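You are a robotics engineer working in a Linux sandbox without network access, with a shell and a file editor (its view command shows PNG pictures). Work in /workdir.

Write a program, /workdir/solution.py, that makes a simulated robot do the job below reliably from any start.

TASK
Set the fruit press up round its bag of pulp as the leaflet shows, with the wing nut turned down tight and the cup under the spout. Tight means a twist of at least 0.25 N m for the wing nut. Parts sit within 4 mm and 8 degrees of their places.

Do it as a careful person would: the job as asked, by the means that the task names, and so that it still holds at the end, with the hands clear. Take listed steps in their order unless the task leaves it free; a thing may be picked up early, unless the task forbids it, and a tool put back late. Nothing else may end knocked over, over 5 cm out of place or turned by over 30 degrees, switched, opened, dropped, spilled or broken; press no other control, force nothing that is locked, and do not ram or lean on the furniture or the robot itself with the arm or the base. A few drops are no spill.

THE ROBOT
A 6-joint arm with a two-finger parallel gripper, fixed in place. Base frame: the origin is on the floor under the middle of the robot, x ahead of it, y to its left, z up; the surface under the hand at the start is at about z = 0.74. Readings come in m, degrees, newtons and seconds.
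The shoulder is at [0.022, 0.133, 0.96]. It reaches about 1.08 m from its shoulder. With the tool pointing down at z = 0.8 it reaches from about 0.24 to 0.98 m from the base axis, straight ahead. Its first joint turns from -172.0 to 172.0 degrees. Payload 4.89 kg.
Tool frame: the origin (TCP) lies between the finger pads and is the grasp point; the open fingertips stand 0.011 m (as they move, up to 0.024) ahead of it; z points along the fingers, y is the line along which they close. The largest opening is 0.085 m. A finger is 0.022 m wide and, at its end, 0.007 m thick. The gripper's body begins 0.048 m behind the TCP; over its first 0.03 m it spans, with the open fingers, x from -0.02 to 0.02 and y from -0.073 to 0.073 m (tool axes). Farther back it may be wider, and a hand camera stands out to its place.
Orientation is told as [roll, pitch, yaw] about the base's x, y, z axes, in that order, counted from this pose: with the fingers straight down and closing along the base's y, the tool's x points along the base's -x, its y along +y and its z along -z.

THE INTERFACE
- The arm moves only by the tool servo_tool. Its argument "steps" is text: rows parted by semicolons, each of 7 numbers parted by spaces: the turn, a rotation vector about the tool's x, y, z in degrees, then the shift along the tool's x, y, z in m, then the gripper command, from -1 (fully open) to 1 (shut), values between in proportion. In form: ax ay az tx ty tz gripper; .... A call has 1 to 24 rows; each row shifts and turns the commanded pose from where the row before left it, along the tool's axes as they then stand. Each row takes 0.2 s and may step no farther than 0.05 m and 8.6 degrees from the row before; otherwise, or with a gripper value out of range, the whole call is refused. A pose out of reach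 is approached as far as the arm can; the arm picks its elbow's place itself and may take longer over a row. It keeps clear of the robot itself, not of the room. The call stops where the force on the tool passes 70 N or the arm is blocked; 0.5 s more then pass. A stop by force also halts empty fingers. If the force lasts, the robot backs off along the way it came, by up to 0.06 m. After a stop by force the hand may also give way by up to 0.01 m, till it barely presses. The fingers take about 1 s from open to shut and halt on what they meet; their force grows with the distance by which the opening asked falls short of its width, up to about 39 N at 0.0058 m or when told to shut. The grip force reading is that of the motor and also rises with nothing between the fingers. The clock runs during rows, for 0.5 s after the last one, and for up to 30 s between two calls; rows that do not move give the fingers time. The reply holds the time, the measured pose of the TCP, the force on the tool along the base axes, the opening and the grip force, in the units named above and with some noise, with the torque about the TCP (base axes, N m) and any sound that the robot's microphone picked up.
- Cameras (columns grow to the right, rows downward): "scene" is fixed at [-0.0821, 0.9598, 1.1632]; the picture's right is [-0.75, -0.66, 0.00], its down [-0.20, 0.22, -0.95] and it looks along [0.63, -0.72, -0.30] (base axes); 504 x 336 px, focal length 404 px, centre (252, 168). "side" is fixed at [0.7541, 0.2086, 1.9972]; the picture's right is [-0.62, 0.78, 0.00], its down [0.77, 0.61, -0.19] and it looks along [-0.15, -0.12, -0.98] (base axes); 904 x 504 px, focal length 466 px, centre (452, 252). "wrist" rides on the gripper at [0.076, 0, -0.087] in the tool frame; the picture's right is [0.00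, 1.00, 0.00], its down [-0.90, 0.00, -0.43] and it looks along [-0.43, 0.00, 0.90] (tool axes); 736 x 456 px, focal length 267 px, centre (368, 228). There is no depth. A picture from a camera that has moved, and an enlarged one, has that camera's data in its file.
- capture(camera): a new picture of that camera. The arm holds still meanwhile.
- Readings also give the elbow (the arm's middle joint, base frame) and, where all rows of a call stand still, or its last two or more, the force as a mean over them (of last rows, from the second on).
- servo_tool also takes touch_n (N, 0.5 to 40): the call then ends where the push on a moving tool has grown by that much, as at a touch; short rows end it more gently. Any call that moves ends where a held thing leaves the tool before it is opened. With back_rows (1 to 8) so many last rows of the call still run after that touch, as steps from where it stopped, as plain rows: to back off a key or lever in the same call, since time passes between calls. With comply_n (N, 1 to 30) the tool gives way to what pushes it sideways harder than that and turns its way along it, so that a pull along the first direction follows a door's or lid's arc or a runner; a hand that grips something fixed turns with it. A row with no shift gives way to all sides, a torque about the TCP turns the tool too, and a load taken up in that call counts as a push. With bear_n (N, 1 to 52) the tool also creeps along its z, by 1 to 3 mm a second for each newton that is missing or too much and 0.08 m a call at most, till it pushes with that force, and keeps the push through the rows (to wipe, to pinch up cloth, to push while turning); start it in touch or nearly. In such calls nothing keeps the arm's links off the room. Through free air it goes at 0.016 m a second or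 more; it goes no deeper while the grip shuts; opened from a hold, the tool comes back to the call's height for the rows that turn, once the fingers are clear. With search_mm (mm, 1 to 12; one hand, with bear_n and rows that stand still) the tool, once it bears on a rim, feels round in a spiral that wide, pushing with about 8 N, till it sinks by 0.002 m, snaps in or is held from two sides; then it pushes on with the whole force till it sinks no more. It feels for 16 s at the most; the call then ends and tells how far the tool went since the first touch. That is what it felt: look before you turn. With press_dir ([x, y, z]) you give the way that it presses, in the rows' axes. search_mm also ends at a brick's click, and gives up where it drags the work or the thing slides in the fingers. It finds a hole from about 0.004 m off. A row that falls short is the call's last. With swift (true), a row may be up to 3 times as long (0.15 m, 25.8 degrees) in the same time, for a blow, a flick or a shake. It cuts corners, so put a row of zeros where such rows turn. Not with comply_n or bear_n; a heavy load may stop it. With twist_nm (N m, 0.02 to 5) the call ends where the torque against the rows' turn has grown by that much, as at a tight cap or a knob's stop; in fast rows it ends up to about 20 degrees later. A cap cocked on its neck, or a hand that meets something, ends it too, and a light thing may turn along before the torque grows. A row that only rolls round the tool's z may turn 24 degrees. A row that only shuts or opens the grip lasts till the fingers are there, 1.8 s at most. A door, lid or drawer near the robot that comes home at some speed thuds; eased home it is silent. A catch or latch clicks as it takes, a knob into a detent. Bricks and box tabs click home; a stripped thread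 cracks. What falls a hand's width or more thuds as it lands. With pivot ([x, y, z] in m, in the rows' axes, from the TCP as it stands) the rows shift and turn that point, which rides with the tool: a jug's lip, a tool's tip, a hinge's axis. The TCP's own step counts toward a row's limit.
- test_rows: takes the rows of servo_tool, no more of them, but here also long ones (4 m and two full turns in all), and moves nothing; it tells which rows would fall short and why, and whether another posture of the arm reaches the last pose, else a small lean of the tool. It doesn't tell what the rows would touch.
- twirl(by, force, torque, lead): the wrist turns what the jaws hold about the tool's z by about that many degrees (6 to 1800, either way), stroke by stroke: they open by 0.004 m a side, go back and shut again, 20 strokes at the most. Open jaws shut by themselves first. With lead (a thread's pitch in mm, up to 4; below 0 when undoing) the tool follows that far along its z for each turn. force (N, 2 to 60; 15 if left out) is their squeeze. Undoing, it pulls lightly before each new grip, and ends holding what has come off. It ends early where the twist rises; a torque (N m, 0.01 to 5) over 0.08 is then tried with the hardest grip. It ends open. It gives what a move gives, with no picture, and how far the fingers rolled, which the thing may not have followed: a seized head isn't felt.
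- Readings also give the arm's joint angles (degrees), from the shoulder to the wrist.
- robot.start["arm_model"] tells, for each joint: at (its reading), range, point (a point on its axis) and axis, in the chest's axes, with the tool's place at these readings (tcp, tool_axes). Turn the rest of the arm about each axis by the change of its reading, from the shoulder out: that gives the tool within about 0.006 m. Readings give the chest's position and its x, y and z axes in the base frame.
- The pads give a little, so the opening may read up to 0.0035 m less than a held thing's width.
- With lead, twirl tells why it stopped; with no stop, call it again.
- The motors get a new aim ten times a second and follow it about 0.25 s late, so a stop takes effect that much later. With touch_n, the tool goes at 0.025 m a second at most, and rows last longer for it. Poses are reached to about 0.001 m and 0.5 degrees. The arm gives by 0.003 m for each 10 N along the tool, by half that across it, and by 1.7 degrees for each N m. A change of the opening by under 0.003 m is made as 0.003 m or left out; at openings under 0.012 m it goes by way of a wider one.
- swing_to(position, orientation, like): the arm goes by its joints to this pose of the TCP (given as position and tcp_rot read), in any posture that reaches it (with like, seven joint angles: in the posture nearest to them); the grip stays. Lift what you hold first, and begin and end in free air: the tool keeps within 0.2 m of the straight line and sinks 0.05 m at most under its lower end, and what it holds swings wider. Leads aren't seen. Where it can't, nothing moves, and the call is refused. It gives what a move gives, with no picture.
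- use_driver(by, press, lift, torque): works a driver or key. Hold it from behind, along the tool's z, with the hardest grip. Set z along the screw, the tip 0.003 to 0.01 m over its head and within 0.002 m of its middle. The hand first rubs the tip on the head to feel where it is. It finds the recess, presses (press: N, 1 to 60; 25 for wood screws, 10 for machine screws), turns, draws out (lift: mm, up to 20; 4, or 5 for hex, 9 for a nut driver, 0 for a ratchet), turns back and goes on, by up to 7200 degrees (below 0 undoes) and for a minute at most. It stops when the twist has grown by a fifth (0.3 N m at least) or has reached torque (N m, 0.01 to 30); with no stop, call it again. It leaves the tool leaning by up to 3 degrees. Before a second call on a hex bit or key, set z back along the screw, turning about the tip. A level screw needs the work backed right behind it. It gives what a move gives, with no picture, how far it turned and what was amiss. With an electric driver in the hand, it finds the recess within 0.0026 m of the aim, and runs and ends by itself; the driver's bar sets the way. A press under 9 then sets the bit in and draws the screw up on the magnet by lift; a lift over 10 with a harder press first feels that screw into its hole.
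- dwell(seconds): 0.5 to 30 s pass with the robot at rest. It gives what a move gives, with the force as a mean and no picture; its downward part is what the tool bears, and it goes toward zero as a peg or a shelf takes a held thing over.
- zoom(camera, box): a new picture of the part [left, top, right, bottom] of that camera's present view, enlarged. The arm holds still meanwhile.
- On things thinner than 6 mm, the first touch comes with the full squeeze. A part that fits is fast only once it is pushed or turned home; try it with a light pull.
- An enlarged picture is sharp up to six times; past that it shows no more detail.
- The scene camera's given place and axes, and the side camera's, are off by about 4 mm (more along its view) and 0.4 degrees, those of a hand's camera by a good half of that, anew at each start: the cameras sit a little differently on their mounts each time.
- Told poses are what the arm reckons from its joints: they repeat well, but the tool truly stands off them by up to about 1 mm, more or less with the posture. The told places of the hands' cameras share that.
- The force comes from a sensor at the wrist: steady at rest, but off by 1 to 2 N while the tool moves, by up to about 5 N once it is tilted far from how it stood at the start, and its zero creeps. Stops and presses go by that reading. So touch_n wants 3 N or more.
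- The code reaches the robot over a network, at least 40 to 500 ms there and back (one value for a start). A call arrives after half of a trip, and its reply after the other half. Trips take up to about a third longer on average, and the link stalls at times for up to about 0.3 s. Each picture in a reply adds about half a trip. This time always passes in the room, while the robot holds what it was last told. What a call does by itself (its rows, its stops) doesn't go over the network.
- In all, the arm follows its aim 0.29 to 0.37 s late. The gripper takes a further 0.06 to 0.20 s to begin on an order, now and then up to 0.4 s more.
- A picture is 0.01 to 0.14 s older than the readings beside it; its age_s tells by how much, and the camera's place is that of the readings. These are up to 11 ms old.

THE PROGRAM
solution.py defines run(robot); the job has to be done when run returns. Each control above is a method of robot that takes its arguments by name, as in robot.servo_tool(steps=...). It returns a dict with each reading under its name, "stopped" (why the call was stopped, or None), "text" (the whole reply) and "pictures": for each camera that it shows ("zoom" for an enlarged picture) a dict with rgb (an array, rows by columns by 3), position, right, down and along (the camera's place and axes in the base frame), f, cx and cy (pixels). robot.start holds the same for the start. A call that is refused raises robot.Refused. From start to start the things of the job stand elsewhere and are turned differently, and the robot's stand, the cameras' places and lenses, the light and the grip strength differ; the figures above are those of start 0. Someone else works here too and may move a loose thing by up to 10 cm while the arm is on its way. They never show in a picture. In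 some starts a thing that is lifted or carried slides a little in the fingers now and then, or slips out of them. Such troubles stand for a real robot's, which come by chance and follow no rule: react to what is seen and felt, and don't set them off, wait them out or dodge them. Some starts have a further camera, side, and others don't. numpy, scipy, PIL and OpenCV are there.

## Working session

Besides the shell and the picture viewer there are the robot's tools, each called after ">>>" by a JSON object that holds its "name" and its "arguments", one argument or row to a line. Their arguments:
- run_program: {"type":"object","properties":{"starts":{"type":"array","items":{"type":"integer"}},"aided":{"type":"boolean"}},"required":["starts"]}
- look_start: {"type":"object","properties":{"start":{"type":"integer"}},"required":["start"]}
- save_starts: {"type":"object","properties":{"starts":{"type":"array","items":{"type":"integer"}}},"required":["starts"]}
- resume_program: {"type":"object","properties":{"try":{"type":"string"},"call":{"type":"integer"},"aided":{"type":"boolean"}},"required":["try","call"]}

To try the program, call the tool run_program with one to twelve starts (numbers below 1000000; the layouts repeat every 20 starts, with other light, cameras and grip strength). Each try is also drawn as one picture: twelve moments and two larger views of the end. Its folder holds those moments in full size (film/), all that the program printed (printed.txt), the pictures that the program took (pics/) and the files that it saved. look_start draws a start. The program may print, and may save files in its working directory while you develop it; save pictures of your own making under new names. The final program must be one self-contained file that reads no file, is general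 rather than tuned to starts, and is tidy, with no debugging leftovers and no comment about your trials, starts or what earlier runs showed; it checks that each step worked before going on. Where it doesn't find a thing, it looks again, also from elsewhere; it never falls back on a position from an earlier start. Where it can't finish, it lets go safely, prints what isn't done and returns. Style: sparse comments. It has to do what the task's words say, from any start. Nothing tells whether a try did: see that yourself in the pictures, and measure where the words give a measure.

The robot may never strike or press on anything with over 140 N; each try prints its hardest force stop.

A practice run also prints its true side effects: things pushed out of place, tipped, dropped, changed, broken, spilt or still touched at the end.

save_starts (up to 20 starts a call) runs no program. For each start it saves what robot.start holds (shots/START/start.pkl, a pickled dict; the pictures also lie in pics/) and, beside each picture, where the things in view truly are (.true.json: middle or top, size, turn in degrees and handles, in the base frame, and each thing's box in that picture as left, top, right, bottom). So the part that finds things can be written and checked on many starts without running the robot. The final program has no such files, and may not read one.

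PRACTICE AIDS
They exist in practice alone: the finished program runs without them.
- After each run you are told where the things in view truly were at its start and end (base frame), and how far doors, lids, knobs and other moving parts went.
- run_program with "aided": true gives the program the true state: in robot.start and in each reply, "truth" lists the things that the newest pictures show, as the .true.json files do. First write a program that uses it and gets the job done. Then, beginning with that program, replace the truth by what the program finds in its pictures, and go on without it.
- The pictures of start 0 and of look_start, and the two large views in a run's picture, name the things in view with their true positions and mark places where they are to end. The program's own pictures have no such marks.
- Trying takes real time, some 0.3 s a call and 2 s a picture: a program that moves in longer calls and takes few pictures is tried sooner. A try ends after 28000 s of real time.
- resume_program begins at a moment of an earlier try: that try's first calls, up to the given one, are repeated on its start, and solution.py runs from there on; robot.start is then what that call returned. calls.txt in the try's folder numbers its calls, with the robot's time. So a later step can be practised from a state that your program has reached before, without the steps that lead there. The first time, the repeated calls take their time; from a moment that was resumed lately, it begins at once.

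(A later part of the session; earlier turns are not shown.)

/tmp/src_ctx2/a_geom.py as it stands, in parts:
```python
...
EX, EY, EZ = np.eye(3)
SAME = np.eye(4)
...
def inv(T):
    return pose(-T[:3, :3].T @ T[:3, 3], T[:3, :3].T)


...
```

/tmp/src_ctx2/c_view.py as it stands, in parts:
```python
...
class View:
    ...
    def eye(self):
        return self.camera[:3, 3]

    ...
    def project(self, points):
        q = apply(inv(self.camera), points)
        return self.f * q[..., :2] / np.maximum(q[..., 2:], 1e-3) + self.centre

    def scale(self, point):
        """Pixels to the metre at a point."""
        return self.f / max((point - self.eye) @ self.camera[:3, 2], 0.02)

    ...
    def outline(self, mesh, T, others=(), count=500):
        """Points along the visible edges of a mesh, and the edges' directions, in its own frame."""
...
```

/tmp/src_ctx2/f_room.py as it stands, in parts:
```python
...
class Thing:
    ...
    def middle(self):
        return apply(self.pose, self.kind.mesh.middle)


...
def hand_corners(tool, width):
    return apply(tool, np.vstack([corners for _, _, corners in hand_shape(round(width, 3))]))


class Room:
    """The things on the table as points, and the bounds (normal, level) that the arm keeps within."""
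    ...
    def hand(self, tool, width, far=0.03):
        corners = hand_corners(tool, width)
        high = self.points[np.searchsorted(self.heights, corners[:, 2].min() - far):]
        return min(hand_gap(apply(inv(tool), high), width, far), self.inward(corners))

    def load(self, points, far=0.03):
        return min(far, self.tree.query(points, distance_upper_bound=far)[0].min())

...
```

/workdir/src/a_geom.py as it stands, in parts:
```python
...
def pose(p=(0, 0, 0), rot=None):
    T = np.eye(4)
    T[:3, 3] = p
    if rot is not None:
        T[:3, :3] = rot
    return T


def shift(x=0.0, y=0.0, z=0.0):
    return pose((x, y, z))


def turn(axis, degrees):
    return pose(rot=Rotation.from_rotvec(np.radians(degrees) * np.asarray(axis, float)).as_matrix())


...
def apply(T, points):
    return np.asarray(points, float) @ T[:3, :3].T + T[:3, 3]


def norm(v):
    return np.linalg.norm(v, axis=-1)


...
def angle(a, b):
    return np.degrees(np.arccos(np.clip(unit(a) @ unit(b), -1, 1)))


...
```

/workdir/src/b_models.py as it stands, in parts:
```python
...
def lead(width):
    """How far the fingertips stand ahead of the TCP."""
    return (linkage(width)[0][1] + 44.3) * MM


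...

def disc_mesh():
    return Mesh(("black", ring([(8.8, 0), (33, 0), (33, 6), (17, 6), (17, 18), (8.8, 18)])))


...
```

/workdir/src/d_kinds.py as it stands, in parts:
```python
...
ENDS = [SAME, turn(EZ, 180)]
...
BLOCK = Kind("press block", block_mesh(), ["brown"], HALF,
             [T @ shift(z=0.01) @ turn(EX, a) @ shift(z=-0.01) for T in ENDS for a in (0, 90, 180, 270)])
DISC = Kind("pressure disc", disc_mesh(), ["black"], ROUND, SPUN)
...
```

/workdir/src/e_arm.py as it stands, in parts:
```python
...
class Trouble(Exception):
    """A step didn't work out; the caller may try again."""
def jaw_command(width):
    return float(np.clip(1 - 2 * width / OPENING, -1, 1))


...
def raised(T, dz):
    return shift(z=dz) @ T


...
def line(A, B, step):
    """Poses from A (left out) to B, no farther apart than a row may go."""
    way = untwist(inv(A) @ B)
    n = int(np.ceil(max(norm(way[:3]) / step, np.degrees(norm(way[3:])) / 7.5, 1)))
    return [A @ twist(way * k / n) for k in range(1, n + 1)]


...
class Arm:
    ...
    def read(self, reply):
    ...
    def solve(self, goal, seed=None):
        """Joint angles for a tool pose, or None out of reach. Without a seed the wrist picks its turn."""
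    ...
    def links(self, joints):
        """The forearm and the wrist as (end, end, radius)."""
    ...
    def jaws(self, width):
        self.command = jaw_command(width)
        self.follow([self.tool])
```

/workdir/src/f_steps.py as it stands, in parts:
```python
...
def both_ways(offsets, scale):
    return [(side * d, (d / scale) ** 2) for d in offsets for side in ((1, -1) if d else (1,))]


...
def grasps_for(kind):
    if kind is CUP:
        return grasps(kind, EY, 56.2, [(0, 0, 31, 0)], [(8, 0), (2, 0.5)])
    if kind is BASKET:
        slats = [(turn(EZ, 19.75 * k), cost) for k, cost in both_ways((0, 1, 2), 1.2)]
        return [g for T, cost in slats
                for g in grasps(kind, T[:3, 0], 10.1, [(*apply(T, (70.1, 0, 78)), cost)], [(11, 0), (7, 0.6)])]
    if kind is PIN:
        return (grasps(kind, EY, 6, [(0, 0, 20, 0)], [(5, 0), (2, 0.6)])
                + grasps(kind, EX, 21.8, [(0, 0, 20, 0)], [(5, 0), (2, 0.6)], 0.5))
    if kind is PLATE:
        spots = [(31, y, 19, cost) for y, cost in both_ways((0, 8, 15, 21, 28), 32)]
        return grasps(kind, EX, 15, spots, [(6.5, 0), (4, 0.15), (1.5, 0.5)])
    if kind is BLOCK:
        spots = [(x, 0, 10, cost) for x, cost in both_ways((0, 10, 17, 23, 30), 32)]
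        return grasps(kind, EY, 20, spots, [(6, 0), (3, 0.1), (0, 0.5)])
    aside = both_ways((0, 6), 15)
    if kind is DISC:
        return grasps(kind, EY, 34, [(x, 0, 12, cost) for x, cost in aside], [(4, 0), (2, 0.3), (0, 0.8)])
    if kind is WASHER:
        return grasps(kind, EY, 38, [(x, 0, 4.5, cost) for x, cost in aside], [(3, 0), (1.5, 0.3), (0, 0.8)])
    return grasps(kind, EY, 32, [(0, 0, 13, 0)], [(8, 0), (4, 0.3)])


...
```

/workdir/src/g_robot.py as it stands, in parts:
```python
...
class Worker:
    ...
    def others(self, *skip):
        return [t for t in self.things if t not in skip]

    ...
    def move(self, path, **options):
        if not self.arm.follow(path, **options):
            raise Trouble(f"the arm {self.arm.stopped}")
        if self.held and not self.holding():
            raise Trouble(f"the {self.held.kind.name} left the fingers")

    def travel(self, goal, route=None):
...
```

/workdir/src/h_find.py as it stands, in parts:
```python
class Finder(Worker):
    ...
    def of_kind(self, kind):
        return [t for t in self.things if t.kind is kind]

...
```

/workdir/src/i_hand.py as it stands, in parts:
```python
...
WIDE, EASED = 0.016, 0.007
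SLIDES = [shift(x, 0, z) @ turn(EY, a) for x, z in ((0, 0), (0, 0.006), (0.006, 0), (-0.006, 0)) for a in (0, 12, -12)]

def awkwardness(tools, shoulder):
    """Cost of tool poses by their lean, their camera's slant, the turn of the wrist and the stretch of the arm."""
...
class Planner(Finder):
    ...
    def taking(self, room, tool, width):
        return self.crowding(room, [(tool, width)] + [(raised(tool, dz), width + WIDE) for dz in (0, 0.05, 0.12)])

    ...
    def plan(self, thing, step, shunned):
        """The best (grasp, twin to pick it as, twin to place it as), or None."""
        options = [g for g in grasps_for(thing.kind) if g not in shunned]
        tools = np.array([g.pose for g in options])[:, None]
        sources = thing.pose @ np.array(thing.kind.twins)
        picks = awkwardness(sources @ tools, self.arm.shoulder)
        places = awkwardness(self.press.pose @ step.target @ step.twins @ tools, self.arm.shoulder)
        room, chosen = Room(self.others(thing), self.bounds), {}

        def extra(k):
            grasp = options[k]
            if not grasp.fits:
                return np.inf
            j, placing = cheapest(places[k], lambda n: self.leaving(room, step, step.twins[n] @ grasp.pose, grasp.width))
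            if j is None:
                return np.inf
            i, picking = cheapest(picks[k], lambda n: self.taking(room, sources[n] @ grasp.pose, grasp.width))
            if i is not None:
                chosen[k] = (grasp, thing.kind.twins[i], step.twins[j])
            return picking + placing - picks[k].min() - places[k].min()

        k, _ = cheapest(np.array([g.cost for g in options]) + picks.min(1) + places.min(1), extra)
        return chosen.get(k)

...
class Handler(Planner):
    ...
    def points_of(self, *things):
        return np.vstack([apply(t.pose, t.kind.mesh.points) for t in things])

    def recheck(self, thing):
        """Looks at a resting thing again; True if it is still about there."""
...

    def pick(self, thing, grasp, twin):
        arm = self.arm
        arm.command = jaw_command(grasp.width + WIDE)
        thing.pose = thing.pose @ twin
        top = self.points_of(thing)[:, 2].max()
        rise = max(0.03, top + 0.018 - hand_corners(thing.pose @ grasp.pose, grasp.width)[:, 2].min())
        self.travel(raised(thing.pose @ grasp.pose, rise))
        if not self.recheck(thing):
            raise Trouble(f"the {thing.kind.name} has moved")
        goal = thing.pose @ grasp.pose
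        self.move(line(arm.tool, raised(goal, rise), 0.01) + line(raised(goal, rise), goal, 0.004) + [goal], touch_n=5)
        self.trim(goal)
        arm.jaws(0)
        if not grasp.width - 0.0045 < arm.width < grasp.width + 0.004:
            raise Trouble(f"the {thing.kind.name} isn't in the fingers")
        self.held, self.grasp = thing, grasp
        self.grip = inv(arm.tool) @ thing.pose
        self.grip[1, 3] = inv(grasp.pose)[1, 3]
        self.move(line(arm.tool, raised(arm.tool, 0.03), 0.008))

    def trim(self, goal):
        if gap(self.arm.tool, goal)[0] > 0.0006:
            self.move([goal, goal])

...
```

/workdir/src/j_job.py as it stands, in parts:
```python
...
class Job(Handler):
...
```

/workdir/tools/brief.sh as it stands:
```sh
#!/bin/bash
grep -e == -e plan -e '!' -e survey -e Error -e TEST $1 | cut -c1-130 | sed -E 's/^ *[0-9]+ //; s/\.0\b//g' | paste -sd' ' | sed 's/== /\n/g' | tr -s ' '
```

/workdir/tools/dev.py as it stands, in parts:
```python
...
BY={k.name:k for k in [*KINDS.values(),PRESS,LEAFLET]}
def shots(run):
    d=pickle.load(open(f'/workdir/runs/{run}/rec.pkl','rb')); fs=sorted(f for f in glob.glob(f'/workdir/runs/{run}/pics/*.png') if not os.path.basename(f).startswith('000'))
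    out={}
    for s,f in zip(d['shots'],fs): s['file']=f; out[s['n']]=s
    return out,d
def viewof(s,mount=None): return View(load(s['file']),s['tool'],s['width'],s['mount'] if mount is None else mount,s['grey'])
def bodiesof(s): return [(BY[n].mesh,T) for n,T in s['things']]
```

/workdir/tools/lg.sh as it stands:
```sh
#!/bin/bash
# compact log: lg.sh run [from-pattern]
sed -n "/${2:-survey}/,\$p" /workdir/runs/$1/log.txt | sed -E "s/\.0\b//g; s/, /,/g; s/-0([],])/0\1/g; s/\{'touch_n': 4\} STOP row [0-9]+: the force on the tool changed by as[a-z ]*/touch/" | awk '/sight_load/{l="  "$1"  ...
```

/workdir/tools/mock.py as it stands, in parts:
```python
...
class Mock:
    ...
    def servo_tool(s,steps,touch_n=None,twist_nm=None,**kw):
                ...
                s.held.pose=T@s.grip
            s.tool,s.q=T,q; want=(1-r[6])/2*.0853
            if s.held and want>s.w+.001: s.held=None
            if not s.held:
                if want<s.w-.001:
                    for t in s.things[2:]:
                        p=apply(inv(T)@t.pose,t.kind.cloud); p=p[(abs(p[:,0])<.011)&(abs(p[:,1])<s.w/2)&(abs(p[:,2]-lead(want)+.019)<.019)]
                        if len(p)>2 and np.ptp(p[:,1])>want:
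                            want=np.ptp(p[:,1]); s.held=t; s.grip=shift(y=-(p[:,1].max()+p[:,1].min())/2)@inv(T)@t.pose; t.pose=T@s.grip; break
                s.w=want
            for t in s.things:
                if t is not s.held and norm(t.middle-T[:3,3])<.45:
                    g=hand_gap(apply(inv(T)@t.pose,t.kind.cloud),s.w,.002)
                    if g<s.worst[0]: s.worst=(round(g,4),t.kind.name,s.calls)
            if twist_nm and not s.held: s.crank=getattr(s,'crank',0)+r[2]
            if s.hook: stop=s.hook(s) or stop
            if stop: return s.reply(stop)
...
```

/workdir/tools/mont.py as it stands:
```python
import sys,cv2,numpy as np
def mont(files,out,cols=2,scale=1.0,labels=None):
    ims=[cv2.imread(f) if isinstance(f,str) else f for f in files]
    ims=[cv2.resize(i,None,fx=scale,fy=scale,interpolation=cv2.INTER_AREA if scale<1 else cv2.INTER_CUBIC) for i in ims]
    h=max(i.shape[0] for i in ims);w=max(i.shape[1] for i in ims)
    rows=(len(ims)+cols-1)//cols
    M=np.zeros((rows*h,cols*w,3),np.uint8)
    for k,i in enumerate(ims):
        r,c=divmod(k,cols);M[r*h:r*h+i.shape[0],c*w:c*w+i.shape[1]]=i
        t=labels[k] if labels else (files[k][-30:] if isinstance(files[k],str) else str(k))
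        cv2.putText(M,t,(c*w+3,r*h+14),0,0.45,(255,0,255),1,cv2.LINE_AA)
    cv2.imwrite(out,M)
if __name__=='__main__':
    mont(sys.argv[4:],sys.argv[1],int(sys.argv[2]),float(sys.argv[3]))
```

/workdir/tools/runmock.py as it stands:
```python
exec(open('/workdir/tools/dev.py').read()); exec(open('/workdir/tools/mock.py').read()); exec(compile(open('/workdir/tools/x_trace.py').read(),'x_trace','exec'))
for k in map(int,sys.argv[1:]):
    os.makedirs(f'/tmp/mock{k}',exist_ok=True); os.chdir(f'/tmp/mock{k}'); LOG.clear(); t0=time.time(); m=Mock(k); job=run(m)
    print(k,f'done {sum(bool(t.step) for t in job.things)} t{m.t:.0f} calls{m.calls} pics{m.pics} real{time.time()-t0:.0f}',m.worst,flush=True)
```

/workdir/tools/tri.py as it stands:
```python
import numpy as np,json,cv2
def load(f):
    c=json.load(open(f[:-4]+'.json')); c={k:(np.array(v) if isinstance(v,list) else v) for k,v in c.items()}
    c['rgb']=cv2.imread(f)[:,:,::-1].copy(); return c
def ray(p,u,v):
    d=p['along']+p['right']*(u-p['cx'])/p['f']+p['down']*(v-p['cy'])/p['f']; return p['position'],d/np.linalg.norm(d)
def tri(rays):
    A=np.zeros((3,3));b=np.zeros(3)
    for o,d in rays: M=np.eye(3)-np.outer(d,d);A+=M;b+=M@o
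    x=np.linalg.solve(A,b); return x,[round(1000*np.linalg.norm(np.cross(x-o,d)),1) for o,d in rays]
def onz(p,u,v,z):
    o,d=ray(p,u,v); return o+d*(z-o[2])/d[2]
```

```bash
cd /workdir && ls shots/13/pics; python3 - <<'E'
import json,glob
f=glob.glob('/workdir/shots/13/pics/*wrist*.true.json')[0]
d=json.load(open(f)); d=d if isinstance(d,list) else d.get('things',d)
for t in d:
    if 'block' in t['name']: print(t)
E
cat > /tmp/d13.py <<'E'
exec(open('/workdir/tools/dev.py').read()); exec(open('/workdir/tools/mock.py').read())
r=pickle.load(open('/tmp/mock13/rec.pkl','rb')); job=Job(Mock(13)); job.things=[Thing(BY[n],T) for n,T in r['things']]; job.press=job.things[0]
b=[t for t in job.of_kind(BLOCK) if t.middle[2]<.8][0]; room=Room(job.others(b),[])
print(apply(inv(job.press.pose),b.middle))
for g in grasps_for(BLOCK):
    T=b.pose@g.pose; lean=angle(T[:3,2],-EZ)
    if 24<lean<50 and abs(abs((g.pose@g.pads)[0,3])-.03)<1e-4 and abs(lead(g.width)-g.pads[2,3]-.003)<1e-4 and T[0,2]*0+ (g.pose[0,2]*g.pose[0,3])<0:
        q=job.arm.solve(T)
        print(round(lean),np.round(g.pose[:3,3]*1000),g.fits,round((hand_corners(T,.02)[:,2].min()-.74)*1000,1),[round(1000*room.hand(raised(T,dz),w),1) for dz,w in ((0,.02),(0,.036),(.025,.036),(.05,.036),(.12,.036),(0,.028),(.025,.028),(.05,.028))],None if q is None else round(room.links(job.arm.links(q)),3))
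E
python3 /tmp/d13.py
```

```text
000_scene.json
000_scene.png
000_scene.true.json
000_side.json
000_side.png
000_side.true.json
000_wrist.json
000_wrist.png
000_wrist.true.json
{'name': 'press block', 'centre': [-0.005, -0.649, 0.75], 'size': [0.092, 0.02, 0.02], 'yaw': -10.0, 'tilt': 0, 'foot_top_z': [0.74, 0.76]}
{'name': 'press block', 'centre': [0.194, -0.778, 0.75], 'size': [0.092, 0.02, 0.02], 'yaw': -154.0, 'tilt': 0, 'foot_top_z': [0.74, 0.76], 'box': [114, 0, 176, 66]}
{'name': 'press block', 'centre': [0.063, -0.739, 0.75], 'size': [0.092, 0.02, 0.02], 'yaw': -18.0, 'tilt': 0, 'foot_top_z': [0.74, 0.76]}
{'name': 'press block', 'centre': [0.361, -0.541, 0.75], 'size': [0.092, 0.02, 0.02], 'yaw': 136.0, 'tilt': 0, 'foot_top_z': [0.74, 0.76], 'box': [289, 121, 332, 168]}
[-0.0073  0.1313  0.01  ]
25 [39.  0. 30.] True 2.6 [np.float64(-6.3), np.float64(-6.5), np.float64(-4.6), np.float64(6.7), np.float64(11.9), np.float64(-6.5), np.float64(-1.6), np.float64(7.1)] 0.05
25 [-39.   0.  30.] True 2.6 [np.float64(-1.3), np.float64(-3.9), np.float64(-0.8), np.float64(10.1), np.float64(19.6), np.float64(-2.9), np.float64(1.1), np.float64(13.9)] 0.05
30 [41.  0. 29.] True 1.9 [np.float64(-4.7), np.float64(-6.5), np.float64(-4.5), np.float64(7.3), np.float64(12.1), np.float64(-5.3), np.float64(-1.1), np.float64(11.0)] 0.05
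30 [-41.   0.  29.] True 1.9 [np.float64(0.4), np.float64(-1.8), np.float64(-0.4), np.float64(10.2), np.float64(19.8), np.float64(-0.7), np.float64(2.5), np.float64(14.0)] 0.05
37 [43.  0. 27.] True 1.0 [np.float64(-1.4), np.float64(-3.3), np.float64(-2.5), np.float64(7.5), np.float64(12.6), np.float64(-2.2), np.float64(-0.7), np.float64(11.2)] 0.05
37 [-43.   0.  27.] True 1.0 [np.float64(1.2), np.float64(-1.8), np.float64(0.2), np.float64(10.6), np.float64(20.0), np.float64(-0.4), np.float64(3.3), np.float64(14.2)] 0.05
45 [45.  0. 25.] True 0.1 [np.float64(2.0), np.float64(-1.1), np.float64(-1.0), np.float64(7.9), np.float64(13.1), np.float64(-0.1), np.float64(0.7), np.float64(10.3)] 0.05
45 [-45.   0.  25.] True 0.1 [np.float64(1.1), np.float64(-1.8), np.float64(3.5), np.float64(11.1), np.float64(20.5), np.float64(-1.0), np.float64(6.7), np.float64(14.5)] 0.05
25 [39.  0. 30.] True 2.6 [np.float64(-6.3), np.float64(-6.5), np.float64(-4.6), np.float64(6.7), np.float64(11.9), np.float64(-6.5), np.float64(-1.6), np.float64(7.1)] 0.05
25 [-39.   0.  30.] True 2.6 [np.float64(-1.3), np.float64(-3.9), np.float64(-0.8), np.float64(10.1), np.float64(19.6), np.float64(-2.9), np.float64(1.1), np.float64(13.9)] 0.05
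30 [41.  0. 29.] True 1.9 [np.float64(-4.7), np.float64(-6.5), np.float64(-4.5), np.float64(7.3), np.float64(12.1), np.float64(-5.3), np.float64(-1.1), np.float64(11.0)] 0.05
30 [-41.   0.  29.] True 1.9 [np.float64(0.4), np.float64(-1.8), np.float64(-0.4), np.float64(10.2), np.float64(19.8), np.float64(-0.7), np.float64(2.5), np.float64(14.0)] 0.05
37 [43.  0. 27.] True 1.0 [np.float64(-1.4), np.float64(-3.3), np.float64(-2.5), np.float64(7.5), np.float64(12.6), np.float64(-2.2), np.float64(-0.7), np.float64(11.2)] 0.05
37 [-43.   0.  27.] True 1.0 [np.float64(1.2), np.float64(-1.8), np.float64(0.2), np.float64(10.6), np.float64(20.0), np.float64(-0.4), np.float64(3.3), np.float64(14.2)] 0.05
45 [45.  0. 25.] True 0.1 [np.float64(2.0), np.float64(-1.1), np.float64(-1.0), np.float64(7.9), np.float64(13.1), np.float64(-0.1), np.float64(0.7), np.float64(10.3)] 0.05
45 [-45.   0.  25.] True 0.1 [np.float64(1.1), np.float64(-1.8), np.float64(3.5), np.float64(11.1), np.float64(20.5), np.float64(-1.0), np.float64(6.7), np.float64(14.5)] 0.05
```

View /workdir/shots/13/pics/000_wrist.png

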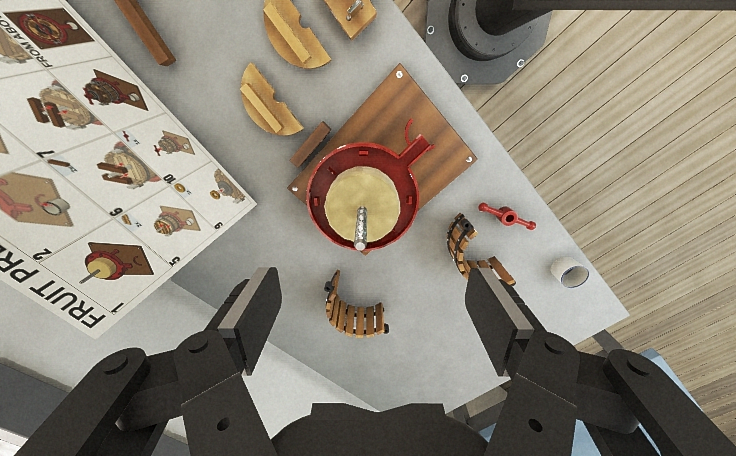

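```bash
cd /workdir && python3 - <<'E'
def sub(f,a,b,n=1):
    s=open(f).read(); assert a in s,(f,a); open(f,'w').write(s.replace(a,b,n))
sub('src/i_hand.py','''        sources = thing.pose @ np.array(thing.kind.twins)
        picks = awkwardness(sources @ tools, self.arm.shoulder)
''','''        cants = CANTS if thing.kind is BLOCK else [(SAME, 0)]
        sources = np.array([inv(thing.pose) @ cant(thing, T) @ twin for T, _ in cants for twin in thing.kind.twins])
        picks = awkwardness(thing.pose @ sources @ tools, self.arm.shoulder)
        picks += np.repeat([cost for _, cost in cants], len(thing.kind.twins))
''')
sub('src/i_hand.py','''        sources = np.array([inv(thing.pose) @ cant(thing, T) @ twin for T, _ in cants for twin in thing.kind.twins])
''','''        sources = np.array([inv(thing.pose) @ raised(thing.pose, dz) @ T @ twin
                            for T, dz in cants for twin in thing.kind.twins])
''')
sub('src/i_hand.py','[cost for _, cost in cants]','[1.5 * (dz > 0) for _, dz in cants]')
sub('src/i_hand.py','self.taking(room, sources[n] @ grasp.pose','self.taking(room, thing.pose @ sources[n] @ grasp.pose')
sub('src/i_hand.py','(grasp, thing.kind.twins[i], step.twins[j])','(grasp, sources[i], step.twins[j])')
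sub('src/i_hand.py','SLIDES = ','''# A block that is hemmed in can be taken askew: it rolls up on an edge as the pads close.
CANTS = [(SAME, 0.0)] + [(block_roll(a), 0.0024) for a in (17, -17)]
SLIDES = ''')
sub('src/d_kinds.py','[T @ shift(z=0.01) @ turn(EX, a) @ shift(z=-0.01) for T in ENDS','[T @ block_roll(a) for T in ENDS')
sub('src/b_models.py','def disc_mesh():','''def block_roll(degrees):
    return shift(z=0.01) @ turn(EX, degrees) @ shift(z=-0.01)


def disc_mesh():''')
s=open('src/i_hand.py').read()
a=s.index('    def pick('); b=s.index('    def trim(')
s=s[:a]+'''    def pick(self, thing, grasp, twin):
        arm = self.arm
        arm.command = jaw_command(grasp.width + WIDE)
        goal = thing.pose @ twin @ grasp.pose
        rise = max(0.03, self.points_of(thing)[:, 2].max() + 0.018 - hand_corners(goal, grasp.width)[:, 2].min())
        self.travel(raised(goal, rise))
        if not self.recheck(thing):
            raise Trouble(f"the {thing.kind.name} has moved")
        goal = thing.pose @ twin @ grasp.pose
        self.move(line(arm.tool, raised(goal, rise), 0.01) + line(raised(goal, rise), goal, 0.004) + [goal], touch_n=5)
        self.trim(goal)
        arm.jaws(0)
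        if not grasp.width - 0.0045 < arm.width < grasp.width + 0.004:
            raise Trouble(f"the {thing.kind.name} isn't in the fingers")
        self.held, self.grasp = thing, grasp
        self.grip = inv(arm.tool) @ thing.pose @ twin
        self.grip[1, 3] = inv(grasp.pose)[1, 3]
        self.move(line(arm.tool, raised(arm.tool, 0.03), 0.008))

'''+s[b:]
open('src/i_hand.py','w').write(s)
sub('src/f_steps.py','both_ways((0, 10, 17, 23, 30), 32)','both_ways((0, 10, 17, 23, 30, 37), 32)')
E
python3 tools/build.py tools/x_trace.py; python3 tools/runmock.py 13;  tools/brief.sh /tmp/mock13/log.txt | tail -8
```

```text
EXC step.kind.name} is found that can be gripped")
Trouble: no press block is found that can be gripped

troubles: 9
13 done 10 t555 calls282 pics95 real67 (np.float64(-0.0173), 'press block', 233)
317 left lower block plan w20 at[-23, 0, 10] bite3 lean 14/15 1.1s ! 319 move Trouble the press block left the fingers 
327 left lower block plan w20 at[-23, 0, 10] bite3 lean 15/15 1.5s ! 331 pick Trouble the press block has moved 
339 left lower block plan w20 at[-23, 0, 10] bite3 lean 15/15 1.5s ! 343 pick Trouble the press block has moved 
348 left lower block plan w20 at[-30, 0, 10] bite3 lean 10/10 1.4s ! 352 pick Trouble the press block has moved 
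363 left lower block plan w20 at[-23, 0, 10] bite3 lean 15/15 1.5s 
383 right lower block plan w20 at[23, 0, 10] bite3 lean 15/15 1.5s 
403 back upper block plan w20 at[30, 0, 10] bite6 lean 10/10 0.7s 
423 front upper block ! 423 choose Trouble no press block is found that can be gripped
```

```bash
cd /workdir && python3 - <<'E'
s=open('tools/mock.py').read()
s=s.replace("""                            want=np.ptp(p[:,1]); s.held=t;""","""                            if t.kind is BLOCK:
                                t.pose=min((t.pose@block_roll(a) for a in range(-25,26)),key=lambda U:-abs((inv(T)@U)[1,1:3]).max()); p=apply(inv(T)@t.pose,t.kind.cloud); p=p[abs(p[:,0])<.011]
                            want=np.ptp(p[:,1]); s.held=t;""")
open('tools/mock.py','w').write(s)
E
python3 tools/runmock.py 13;  tools/brief.sh /tmp/mock13/log.txt | tail -7
```

```text
troubles: 0
13 done 14 t620 calls269 pics75 real66 (np.float64(-0.0035), 'wing nut', 262)
165 left lower block plan w20 at[30, 0, 10] bite3 lean 20/10 12.2s 
184 right lower block plan w20 at[23, 0, 10] bite3 lean 15/15 1.8s 
204 back upper block plan w20 at[30, 0, 10] bite6 lean 10/10 0.8s 
223 front upper block plan w20 at[30, 0, 10] bite6 lean 10/10 1.0s 
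243 pressure disc plan w34 at[0, 0, 12] bite4 lean 0/0 0.1s 
263 thrust washer plan w38 at[0, 0, 5] bite3 lean 0/0 0.1s 
282 wing nut plan w32 at[0, 0, 13] bite8 lean 0/0 0.0s
```

>>> {"name": "run_program", "arguments": {
  "starts": [1,2,3,13,17,12],
  "aided": true
}}

```text
start 1: the program ran to its end; ended at 450 s after 198 calls; force stops 0; side effects: none; picture: runs/013_start1/film.png
truly, at the start (base frame, m): basket half middle [0.711, 0.294, 0.784], turned 66.0 degrees; locking pin middle [0.457, -0.206, 0.769], turned -95.0 degrees; half moon plate middle [0.639, -0.204, 0.753], turned -101.0 degrees; basket half middle [0.561, 0.269, 0.784], turned -92.0 degrees; locking pin middle [0.461, -0.163, 0.769], turned -95.0 degrees; half moon plate middle [0.545, -0.18, 0.753], turned -86.0 degrees; press block middle [0.413, -0.395, 0.75], turned -76.0 degrees; press block middle [0.557, -0.335, 0.75], turned -176.0 degrees; press block middle [0.504, -0.409, 0.75], turned 117.0 degrees; press block middle [0.702, -0.341, 0.75], turned 70.0 degrees; pressure disc middle [0.6, 0.463, 0.749], turned 94.0 degrees; thrust washer middle [0.687, -0.451, 0.744], turned 173.0 degrees; enamel cup middle [0.622, 0.577, 0.761], turned 98.0 degrees; wing nut middle [0.41, 0.316, 0.753], turned 66.0 degrees
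truly, at the end (base frame, m): basket half middle [0.592, 0.051, 0.85], turned 90.0 degrees; locking pin middle [0.63, -0.033, 0.886], turned -91.0 degrees; half moon plate middle [0.639, -0.204, 0.753], turned -101.0 degrees; basket half middle [0.669, 0.05, 0.85], turned -90.0 degrees; locking pin middle [0.631, 0.135, 0.886], turned -92.0 degrees; half moon plate middle [0.545, -0.18, 0.753], turned -86.0 degrees; press block middle [0.413, -0.395, 0.75], turned -76.0 degrees; press block middle [0.557, -0.335, 0.75], turned -176.0 degrees; press block middle [0.504, -0.409, 0.75], turned 117.0 degrees; press block middle [0.702, -0.341, 0.75], turned 70.0 degrees; pressure disc middle [0.6, 0.463, 0.749], turned 94.0 degrees; thrust washer middle [0.687, -0.451, 0.744], turned 173.0 degrees; enamel cup middle [0.48, 0.049, 0.771], turned 49.0 degrees; wing nut middle [0.41, 0.316, 0.753], turned 66.0 degrees; pin holder middle [0.459, -0.184, 0.752], turned -95.0 degrees
EXC step.name} doesn't get into its place")
<run_path>.Trouble: the left pin doesn't get into its place

troubles: 6

start 2: the program ran to its end; ended at 556 s after 337 calls; force stops 0; side effects: none; picture: runs/013_start2/film.png
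truly, at the start (base frame, m): basket half middle [0.914, 0.241, 0.784], turned 90.0 degrees; locking pin middle [0.541, -0.182, 0.769], turned -89.0 degrees; half moon plate middle [0.767, -0.121, 0.753], turned -12.0 degrees; basket half middle [0.697, 0.298, 0.784], turned -61.0 degrees; locking pin middle [0.54, -0.138, 0.769], turned -89.0 degrees; half moon plate middle [0.64, -0.142, 0.753], turned -94.0 degrees; press block middle [0.555, -0.269, 0.75], turned -96.0 degrees; press block middle [0.629, -0.336, 0.75], turned -64.0 degrees; press block middle [0.722, -0.361, 0.75], turned -86.0 degrees; press block middle [0.766, -0.217, 0.75], turned 148.0 degrees; pressure disc middle [0.749, 0.513, 0.749], turned 162.0 degrees; thrust washer middle [0.799, -0.434, 0.744], turned 21.0 degrees; enamel cup middle [0.585, 0.511, 0.761], turned -57.0 degrees; wing nut middle [0.555, 0.281, 0.753], turned -111.0 degrees
truly, at the end (base frame, m): basket half middle [0.69, 0.047, 0.85], turned 93.0 degrees; locking pin middle [0.737, 0.128, 0.886], turned -91.0 degrees; half moon plate middle [0.767, -0.121, 0.753], turned -12.0 degrees; basket half middle [0.77, 0.052, 0.85], turned -87.0 degrees; locking pin middle [0.599, 0.499, 0.743], turned -131.0 degrees; half moon plate middle [0.64, -0.142, 0.753], turned -94.0 degrees; press block middle [0.555, -0.269, 0.75], turned -96.0 degrees; press block middle [0.629, -0.336, 0.75], turned -64.0 degrees; press block middle [0.722, -0.361, 0.75], turned -86.0 degrees; press block middle [0.766, -0.217, 0.75], turned 148.0 degrees; pressure disc middle [0.749, 0.513, 0.749], turned 162.0 degrees; thrust washer middle [0.799, -0.434, 0.744], turned 21.0 degrees; enamel cup middle [0.58, 0.051, 0.771], turned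 -102.0 degrees; wing nut middle [0.555, 0.281, 0.753], turned -111.0 degrees
EXC tep.name} doesn't get into its place")
<run_path>.Trouble: the right pin doesn't get into its place

troubles: 11

start 3: the program ran to its end; ended at 466 s after 273 calls; force stops 0; side effects: none; picture: runs/013_start3/film.png
truly, at the start (base frame, m): basket half middle [0.85, 0.228, 0.784], turned -52.0 degrees; locking pin middle [0.609, -0.214, 0.769], turned -93.0 degrees; half moon plate middle [0.856, -0.154, 0.753], turned -55.0 degrees; basket half middle [0.7, 0.22, 0.784], turned -91.0 degrees; locking pin middle [0.611, -0.17, 0.769], turned -93.0 degrees; half moon plate middle [0.72, -0.214, 0.753], turned -103.0 degrees; press block middle [0.882, -0.33, 0.75], turned -32.0 degrees; press block middle [0.666, -0.345, 0.75], turned -79.0 degrees; press block middle [0.725, -0.491, 0.75], turned -50.0 degrees; press block middle [0.796, -0.38, 0.75], turned -77.0 degrees; pressure disc middle [0.752, 0.396, 0.749], turned 103.0 degrees; thrust washer middle [0.583, -0.282, 0.744], turned 145.0 degrees; enamel cup middle [0.745, 0.486, 0.761], turned -164.0 degrees; wing nut middle [0.602, 0.364, 0.753], turned 70.0 degrees; pin holder middle [0.61, -0.192, 0.752], turned -93.0 degrees
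truly, at the end (base frame, m): basket half middle [0.741, 0.001, 0.85], turned 91.0 degrees; locking pin middle [0.609, -0.214, 0.769], turned -93.0 degrees; half moon plate middle [0.856, -0.154, 0.753], turned -55.0 degrees; basket half middle [0.817, 0.0, 0.85], turned -90.0 degrees; locking pin middle [0.777, 0.085, 0.886], turned -93.0 degrees; half moon plate middle [0.72, -0.214, 0.753], turned -103.0 degrees; press block middle [0.882, -0.33, 0.75], turned -32.0 degrees; press block middle [0.666, -0.345, 0.75], turned -79.0 degrees; press block middle [0.725, -0.491, 0.75], turned -50.0 degrees; press block middle [0.796, -0.38, 0.75], turned -77.0 degrees; pressure disc middle [0.752, 0.396, 0.749], turned 103.0 degrees; thrust washer middle [0.583, -0.282, 0.744], turned 145.0 degrees; enamel cup middle [0.63, 0.0, 0.771], turned 167.0 degrees; wing nut middle [0.602, 0.364, 0.753], turned 70.0 degrees; pin holder middle [0.61, -0.192, 0.752], turned -93.0 degrees
EXC step.name} doesn't get into its place")
<run_path>.Trouble: the left pin doesn't get into its place

troubles: 3

start 13: the program ran to its end; ended at 480 s after 245 calls; force stops 0; side effects: none; picture: runs/013_start13/film.png
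truly, at the start (base frame, m): basket half middle [0.71, -0.476, 0.784], turned -134.0 degrees; locking pin middle [0.139, -0.484, 0.769], turned -141.0 degrees; half moon plate middle [0.302, -0.613, 0.753], turned -144.0 degrees; basket half middle [0.572, -0.225, 0.784], turned -139.0 degrees; locking pin middle [0.173, -0.456, 0.769], turned -141.0 degrees; half moon plate middle [0.199, -0.558, 0.753], turned -142.0 degrees; press block middle [-0.005, -0.649, 0.75], turned -10.0 degrees; press block middle [0.194, -0.778, 0.75], turned -154.0 degrees; press block middle [0.063, -0.739, 0.75], turned -18.0 degrees; press block middle [0.361, -0.541, 0.75], turned 136.0 degrees; pressure disc middle [0.755, -0.103, 0.749], turned -109.0 degrees; thrust washer middle [0.105, -0.626, 0.744], turned -161.0 degrees; enamel cup middle [0.626, 0.002, 0.761], turned 139.0 degrees; wing nut middle [0.498, -0.157, 0.753], turned 69.0 degrees
truly, at the end (base frame, m): basket half middle [0.418, -0.417, 0.85], turned 46.0 degrees; locking pin middle [0.658, -0.27, 0.743], turned -143.0 degrees; half moon plate middle [0.302, -0.613, 0.753], turned -144.0 degrees; basket half middle [0.475, -0.473, 0.85], turned -132.0 degrees; locking pin middle [0.503, -0.385, 0.886], turned -137.0 degrees; half moon plate middle [0.199, -0.558, 0.753], turned -142.0 degrees; press block middle [-0.005, -0.649, 0.75], turned -10.0 degrees; press block middle [0.194, -0.778, 0.75], turned -154.0 degrees; press block middle [0.063, -0.739, 0.75], turned -18.0 degrees; press block middle [0.361, -0.541, 0.75], turned 136.0 degrees; pressure disc middle [0.755, -0.103, 0.749], turned -109.0 degrees; thrust washer middle [0.105, -0.626, 0.744], turned -161.0 degrees; enamel cup middle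 [0.34, -0.34, 0.771], turned 94.0 degrees; wing nut middle [0.498, -0.157, 0.753], turned 69.0 degrees
EXC tep.name} doesn't get into its place")
<run_path>.Trouble: the right pin doesn't get into its place

troubles: 8

start 17: the program ran to its end; ended at 454 s after 217 calls; force stops 0; side effects: none; picture: runs/013_start17/film.png
truly, at the start (base frame, m): basket half middle [0.709, 0.287, 0.784], turned -130.0 degrees; locking pin middle [0.477, -0.184, 0.769], turned -88.0 degrees; half moon plate middle [0.693, -0.154, 0.753], turned 98.0 degrees; basket half middle [0.537, 0.325, 0.784], turned -94.0 degrees; locking pin middle [0.476, -0.14, 0.769], turned -88.0 degrees; half moon plate middle [0.584, -0.149, 0.753], turned -79.0 degrees; press block middle [0.461, -0.428, 0.75], turned -72.0 degrees; press block middle [0.74, -0.294, 0.75], turned -75.0 degrees; press block middle [0.53, -0.302, 0.75], turned -63.0 degrees; press block middle [0.729, -0.394, 0.75], turned -168.0 degrees; pressure disc middle [0.698, 0.515, 0.749], turned 154.0 degrees; thrust washer middle [0.551, -0.442, 0.744], turned 54.0 degrees; enamel cup middle [0.554, 0.504, 0.761], turned -57.0 degrees; wing nut middle [0.438, 0.217, 0.753], turned 96.0 degrees; pin holder middle [0.477, -0.162, 0.752], turned -88.0 degrees
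truly, at the end (base frame, m): basket half middle [0.669, 0.048, 0.85], turned -92.0 degrees; locking pin middle [0.635, -0.033, 0.898], turned -91.0 degrees; half moon plate middle [0.693, -0.154, 0.753], turned 98.0 degrees; basket half middle [0.59, 0.052, 0.85], turned 87.0 degrees; locking pin middle [0.633, 0.133, 0.886], turned -92.0 degrees; half moon plate middle [0.584, -0.149, 0.753], turned -79.0 degrees; press block middle [0.461, -0.428, 0.75], turned -72.0 degrees; press block middle [0.74, -0.294, 0.75], turned -75.0 degrees; press block middle [0.53, -0.302, 0.75], turned -63.0 degrees; press block middle [0.729, -0.394, 0.75], turned -168.0 degrees; pressure disc middle [0.698, 0.515, 0.749], turned 154.0 degrees; thrust washer middle [0.551, -0.442, 0.744], turned 54.0 degrees; enamel cup middle [0.479, 0.05, 0.771], turned -103.0 degrees; wing nut middle [0.438, 0.217, 0.753], turned 96.0 degrees; pin holder middle [0.477, -0.162, 0.752], turned -88.0 degrees
EXC step.name} doesn't get into its place")
<run_path>.Trouble: the left pin doesn't get into its place

troubles: 5

start 12: the program ran to its end; ended at 551 s after 268 calls; force stops 0; side effects: none; picture: runs/013_start12/film.png
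truly, at the start (base frame, m): basket half middle [0.894, 0.359, 0.784], turned -161.0 degrees; locking pin middle [0.598, -0.103, 0.769], turned -108.0 degrees; half moon plate middle [0.869, -0.093, 0.753], turned -92.0 degrees; basket half middle [0.713, 0.337, 0.784], turned -78.0 degrees; locking pin middle [0.611, -0.061, 0.769], turned -108.0 degrees; half moon plate middle [0.748, -0.11, 0.753], turned -63.0 degrees; press block middle [0.578, -0.271, 0.75], turned 95.0 degrees; press block middle [0.742, -0.356, 0.75], turned 72.0 degrees; press block middle [0.646, -0.293, 0.75], turned 52.0 degrees; press block middle [0.844, -0.298, 0.75], turned 95.0 degrees; pressure disc middle [0.907, 0.525, 0.749], turned 159.0 degrees; thrust washer middle [0.744, -0.23, 0.744], turned -39.0 degrees; enamel cup middle [0.615, 0.488, 0.761], turned 31.0 degrees; wing nut middle [0.594, 0.305, 0.753], turned -101.0 degrees
truly, at the end (base frame, m): basket half middle [0.742, 0.101, 0.85], turned 92.0 degrees; locking pin middle [0.783, 0.019, 0.886], turned -91.0 degrees; half moon plate middle [0.869, -0.093, 0.753], turned -92.0 degrees; basket half middle [0.819, 0.103, 0.85], turned -88.0 degrees; locking pin middle [0.599, 0.521, 0.743], turned -61.0 degrees; half moon plate middle [0.748, -0.11, 0.753], turned -63.0 degrees; press block middle [0.578, -0.271, 0.75], turned 95.0 degrees; press block middle [0.742, -0.356, 0.75], turned 72.0 degrees; press block middle [0.646, -0.293, 0.75], turned 52.0 degrees; press block middle [0.844, -0.298, 0.75], turned 95.0 degrees; pressure disc middle [0.907, 0.525, 0.749], turned 159.0 degrees; thrust washer middle [0.744, -0.23, 0.744], turned -39.0 degrees; enamel cup middle [0.63, 0.1, 0.771], turned 15.0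 degrees; wing nut middle [0.594, 0.305, 0.753], turned -101.0 degrees
EXC step.name} doesn't get into its place")
<run_path>.Trouble: the left pin doesn't get into its place

troubles: 5
```

```bash
cd /workdir; tools/lg.sh 013_start1 survey 150 | head -48; echo; tools/lg.sh 013_start2 survey 150 | head -50
```

```text
  31 survey missing [] mount [1.5,-2.3,3.8][0,0.2,0.1] press [631.2,49.6,740.1] -0.3 leaf 1
== 31 cup
  31 plan w56.2 at[0,0,31] bite8 lean 0/0 0.1s
  35 recheck True [-0.7,0.7,0][0,0,0.6]
  48 L0.97[0.1,0.1,-0.2][0.1,-0.3,0.1]T[-1,0,0]tilt0 P[-0.4,0.5,-0.4][0,0,0] low 0.9
  53 misfit 1.4 0 0.99 at[150.1,0.5,32.3] T[-1,-1,-1]tilt0
== 53 back basket half
  53 plan w10.1 at[70,0,78] bite11 lean 20/20 0.1s
  57 recheck True [-0.1,-0.3,0][0,0,0.1]
  67 L0.93[-0.2,1.8,0.4][1.8,0.1,0]T[-2,0,0]tilt1 P[-0.2,0.5,0.1][0,0,0] low -0.1
  72 misfit 0.6 0.3 0.96 at[-40.2,0.5,110] T[-1,1,0]tilt0
== 72 front basket half
  72 plan w10.1 at[70,0,78] bite11 lean 20/20 0.0s
  76 recheck True [0.4,-0.4,0][0,0,0]
  92 misfit 0.5 0.5 0.96 at[-39.9,0.5,110.2] T[-1,1,0]tilt0
  92 misfit 0.5 0.3 0.97 at[39.3,-0.1,110.2] T[-1,0,0]tilt0
== 92 left pin
  92 plan w6 at[0,0,20] bite5 lean 0/0 0.0s
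  97 recheck True [0,-0.1,0][0,0,-0.1]
  107 L0.73[-0.5,0.3,-0.5][0,1.3,0.3]T[-1,1,0]tilt1 P[-0.3,0.3,-0.1][0,0,-1.4] low 0.1
  112 misfit 1.2 1.9 0.82 at[-1,-83.3,146.4] T[-2,0,-1]tilt0
== 112 right pin
  112 plan w6 at[0,0,20] bite5 lean 0/0 0.0s
  117 recheck True [-0.2,0.1,0][0,0,-0.1]
  127 L0.72[-0.1,0,-0.4][-0.1,0,0]T[-2,0,0]tilt1 P[-0.6,0.4,-0.1][0,0,-1] low -0.7
  132 misfit 4.6 2 0.71 at[-2,-86,143.4] T[-3,-3,2]tilt0
  132 misfit 1 1.8 0.87 at[-0.4,84.2,146.2] T[-1,1,0]tilt0
== 132 left pin
  132 plan w21.8 at[0,0,20] bite5 lean 1/0 0.1s
  135 recheck False [0,0,0][0,0,0]
  140 review gone [] new [] missing []
== 140 left pin
  140 plan w21.8 at[0,0,20] bite5 lean 1/0 0.1s
  143 recheck False [0,0,0][0,0,0]
  148 review gone [] new [] missing []
== 148 left pin
  148 plan w21.8 at[0,0,20] bite5 lean 9/10 0.1s
  151 recheck False [0,0,0][0,0,0]
  156 review gone [] new [] missing []
== 156 left pin
  156 plan w21.8 at[0,0,20] bite5 lean 9/10 0.1s
  159 recheck False [0,0,0][0,0,0]
  164 review gone [] new [] missing []
== 164 left pin
  164 plan w6 at[0,0,20] bite2 lean 1/0 0.1s
  167 recheck False [0,0,0][0,0,0]
  172 review gone [] new [] missing []
== 172 left pin

  31 survey missing [] mount [0.5,1.2,-7.8][-0.2,0,0] press [728.5,50.5,739.9] -0 leaf 1
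== 31 cup
  31 plan w56.2 at[0,0,31] bite8 lean 0/0 0.0s
  35 recheck True [0.6,0.7,0][0,0,-0.6]
  48 L0.96[-0.2,0,-0.1][0.1,0,0]T[1,0,0]tilt0 P[-1.4,0.2,-0.3][0,0,0] low 0.6
  53 misfit 0.7 0.1 1.00 at[150,-0.5,31.5] T[1,0,0]tilt0
== 53 back basket half
  53 plan w10.1 at[70,0,78] bite11 lean 20/20 0.1s
  57 recheck True [0.8,-0.5,0][0,0,0]
  67 L0.98[0,0.1,0.4][2.3,0,-0.4]T[0,0,0]tilt1 P[0.5,0,-0.1][0,0,0] low -0.1
  72 misfit 1.1 0.2 0.96 at[-38.9,0.6,109.9] T[1,-1,0]tilt0
== 72 front basket half
  72 plan w10.1 at[66,24,78] bite11 lean 20/20 0.1s
  76 recheck True [-0.9,-0.4,0][0,0,-0.2]
  86 L0.84[-0.3,1.6,0][2,-0.3,-0.7]T[2,-1,0]tilt1 P[-0.2,-0.2,-0.4][0,0,0.1] low 0.7
  91 misfit 1 0.6 0.92 at[40.8,0.4,110.4] T[2,-1,0]tilt0
  91 misfit 1.4 0.4 0.97 at[-38.7,0.7,109.8] T[1,-1,0]tilt0
== 91 left pin
  91 plan w6 at[0,0,20] bite5 lean 0/0 0.0s
  95 recheck True [-0.4,0.1,0][0,0,0]
  106 L0.77[0.3,-0.1,0.3][0.5,-12.7,0.6]T[-2,-1,0]tilt0 P[0.9,0.5,-0.3][0,0,-0.7] low 2.8
  111 misfit 3.7 2.3 0.91 at[2.7,-84.9,149.1] T[-3,0,-3]tilt0
== 111 left pin
  111 plan w6 at[0,0,20] bite5 lean 1/0 0.0s
  114 recheck False [0,0,0][0,0,0]
  119 review gone [] new [] missing []
== 119 left pin
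  119 plan w6 at[0,0,20] bite5 lean 1/0 0.0s
  122 recheck False [0,0,0][0,0,0]
  127 review gone [] new [] missing []
== 127 left pin
  127 plan w6 at[0,0,20] bite5 lean 10/10 0.0s
  130 recheck True [-0.4,-0.3,0][0,0,-0.1]
  ! 138 aim Trouble the locking pin has slid too far
  144 L0.67[5,0.4,-0.1][-0.7,-11.6,0.8]T[0,-1,-3]tilt11 P[0,0,0][0,0,0] low 5.7
  148 L0.68[4.9,0.2,-0.2][-0.6,-11.4,0.6]T[0,-1,-4]tilt12 P[0,0,0][0,0,0] low 5.8
  152 L0.67[5,-0.2,-0.2][-0.6,-11.4,0.1]T[-1,-1,-4]tilt12 P[0,0,0][0,0,0] low 5.7
  156 L0.65[5.2,-0.1,0][-0.4,-11.8,0.3]T[-1,-1,-4]tilt12 P[0,0,0][0,0,0] low 5.6
  160 L0.67[5.1,0.2,-0.1][-0.6,-11.5,0.7]T[-1,-1,-3]tilt12 P[0,0,0][0,0,0] low 5.7
  164 L0.67[4.9,-0.3,-0.2][-0.3,-12,0.1]T[-1,-1,-3]tilt12 P[0,0,0][0,0,0] low 5.7
  168 L0.76[5.1,-0.1,-0.2][-0.3,-11.3,0.5]T[-1,-1,-3]tilt13 P[0,0,0][0,0,0] low 5.7
  172 L0.70[3.9,0.2,0.2][-0.8,-18.8,0.6]T[-3,-3,-3]tilt12 P[0,0,0][0,0,0] low 5.3
  176 L0.75[4.9,0.2,7.3][-0.8,-35.2,0.5]T[-3,-3,3]tilt20 P[0,0,0][0,0,0] low -1.3
  184 review gone [] new [] missing []
== 184 left pin
  184 plan w6 at[0,0,20] bite5 lean 10/10 0.0s
  189 recheck True [-0.8,0.3,0][0,0,-0.1]
  200 L0.82[1.6,-0.2,0.1][-0.5,-9.8,-0.7]T[-1,0,0]tilt10 P[-1.7,0.8,-0.2][0,0,1.5] low 16.7
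  204 L0.83[2.6,0,6.2][-0.6,-6.7,-0.4]T[3,-1,6]tilt10 P[-1.3,1.3,-0.1][0,0,-0.9] low 14.2
  208 L0.80[2.7,-0.1,6.3][-0.3,-6.7,-0.4]T[3,-1,6]tilt6 P[-1.2,1.2,-0.1][0,0,-0.6] low 13.9
```

```bash
cd /workdir && cat > tools/crop.py <<'E'
# crop.py kindname half_mm cols run:n[:idx] ... : close crops round a thing as then believed, plain and with outlines
exec(open('/workdir/tools/dev.py').read())
name,half,cols=sys.argv[1],float(sys.argv[2])/1000,int(sys.argv[3]); ims=[]; ns=[]; W=1280//cols
for a in sys.argv[4:]:
    run,n,*idx=a.split(':'); S,d=shots(run if '_' in run else sorted(glob.glob(f'/workdir/runs/*_start{run}'))[-1].split('/')[-1]); ks=sorted(S); k=max(k for k in ks if k<=int(n)); v=viewof(S[k]); B=bodiesof(S[k])
    c=[i for i,(nm,T) in enumerate(S[k]['things']) if name in nm]
    i=c[int(idx[0])] if idx else min(c,key=lambda i:norm(B[i][1][:3,3]-S[k]['tool'][:3,3]))
    m=apply(B[i][1],B[i][0].middle); p=v.project(m); r=half*v.scale(m); s=W/(2*r)
    raw=cv2.imread(S[k]['file']); A=np.array([[s,0,W/2-s*p[0]],[0,s,W/2-s*p[1]]]); im=cv2.warpAffine(raw,A,(W,W),flags=cv2.INTER_CUBIC); im2=im.copy()
    pts,_,_=v.outline(*B[i],B[:i]+B[i+1:],count=900)
    for q in apply(np.eye(4),np.c_[v.project(apply(B[i][1],pts)),np.zeros(len(pts))])[:,:2]@A[:,:2].T+A[:,2]: cv2.circle(im2,(int(q[0]*16),int(q[1]*16)),14,(0,255,0),-1,cv2.LINE_AA,4)
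    ims+=[im,im2]; ns+=[f'{run}:{k}','']
mont(ims,'/workdir/v/m.png',cols,1,ns)
E
python3 tools/crop.py pin 32 4 2:106 1:107 1:132:0 1:112 2:148 3:110
```

```text
(no output)
```

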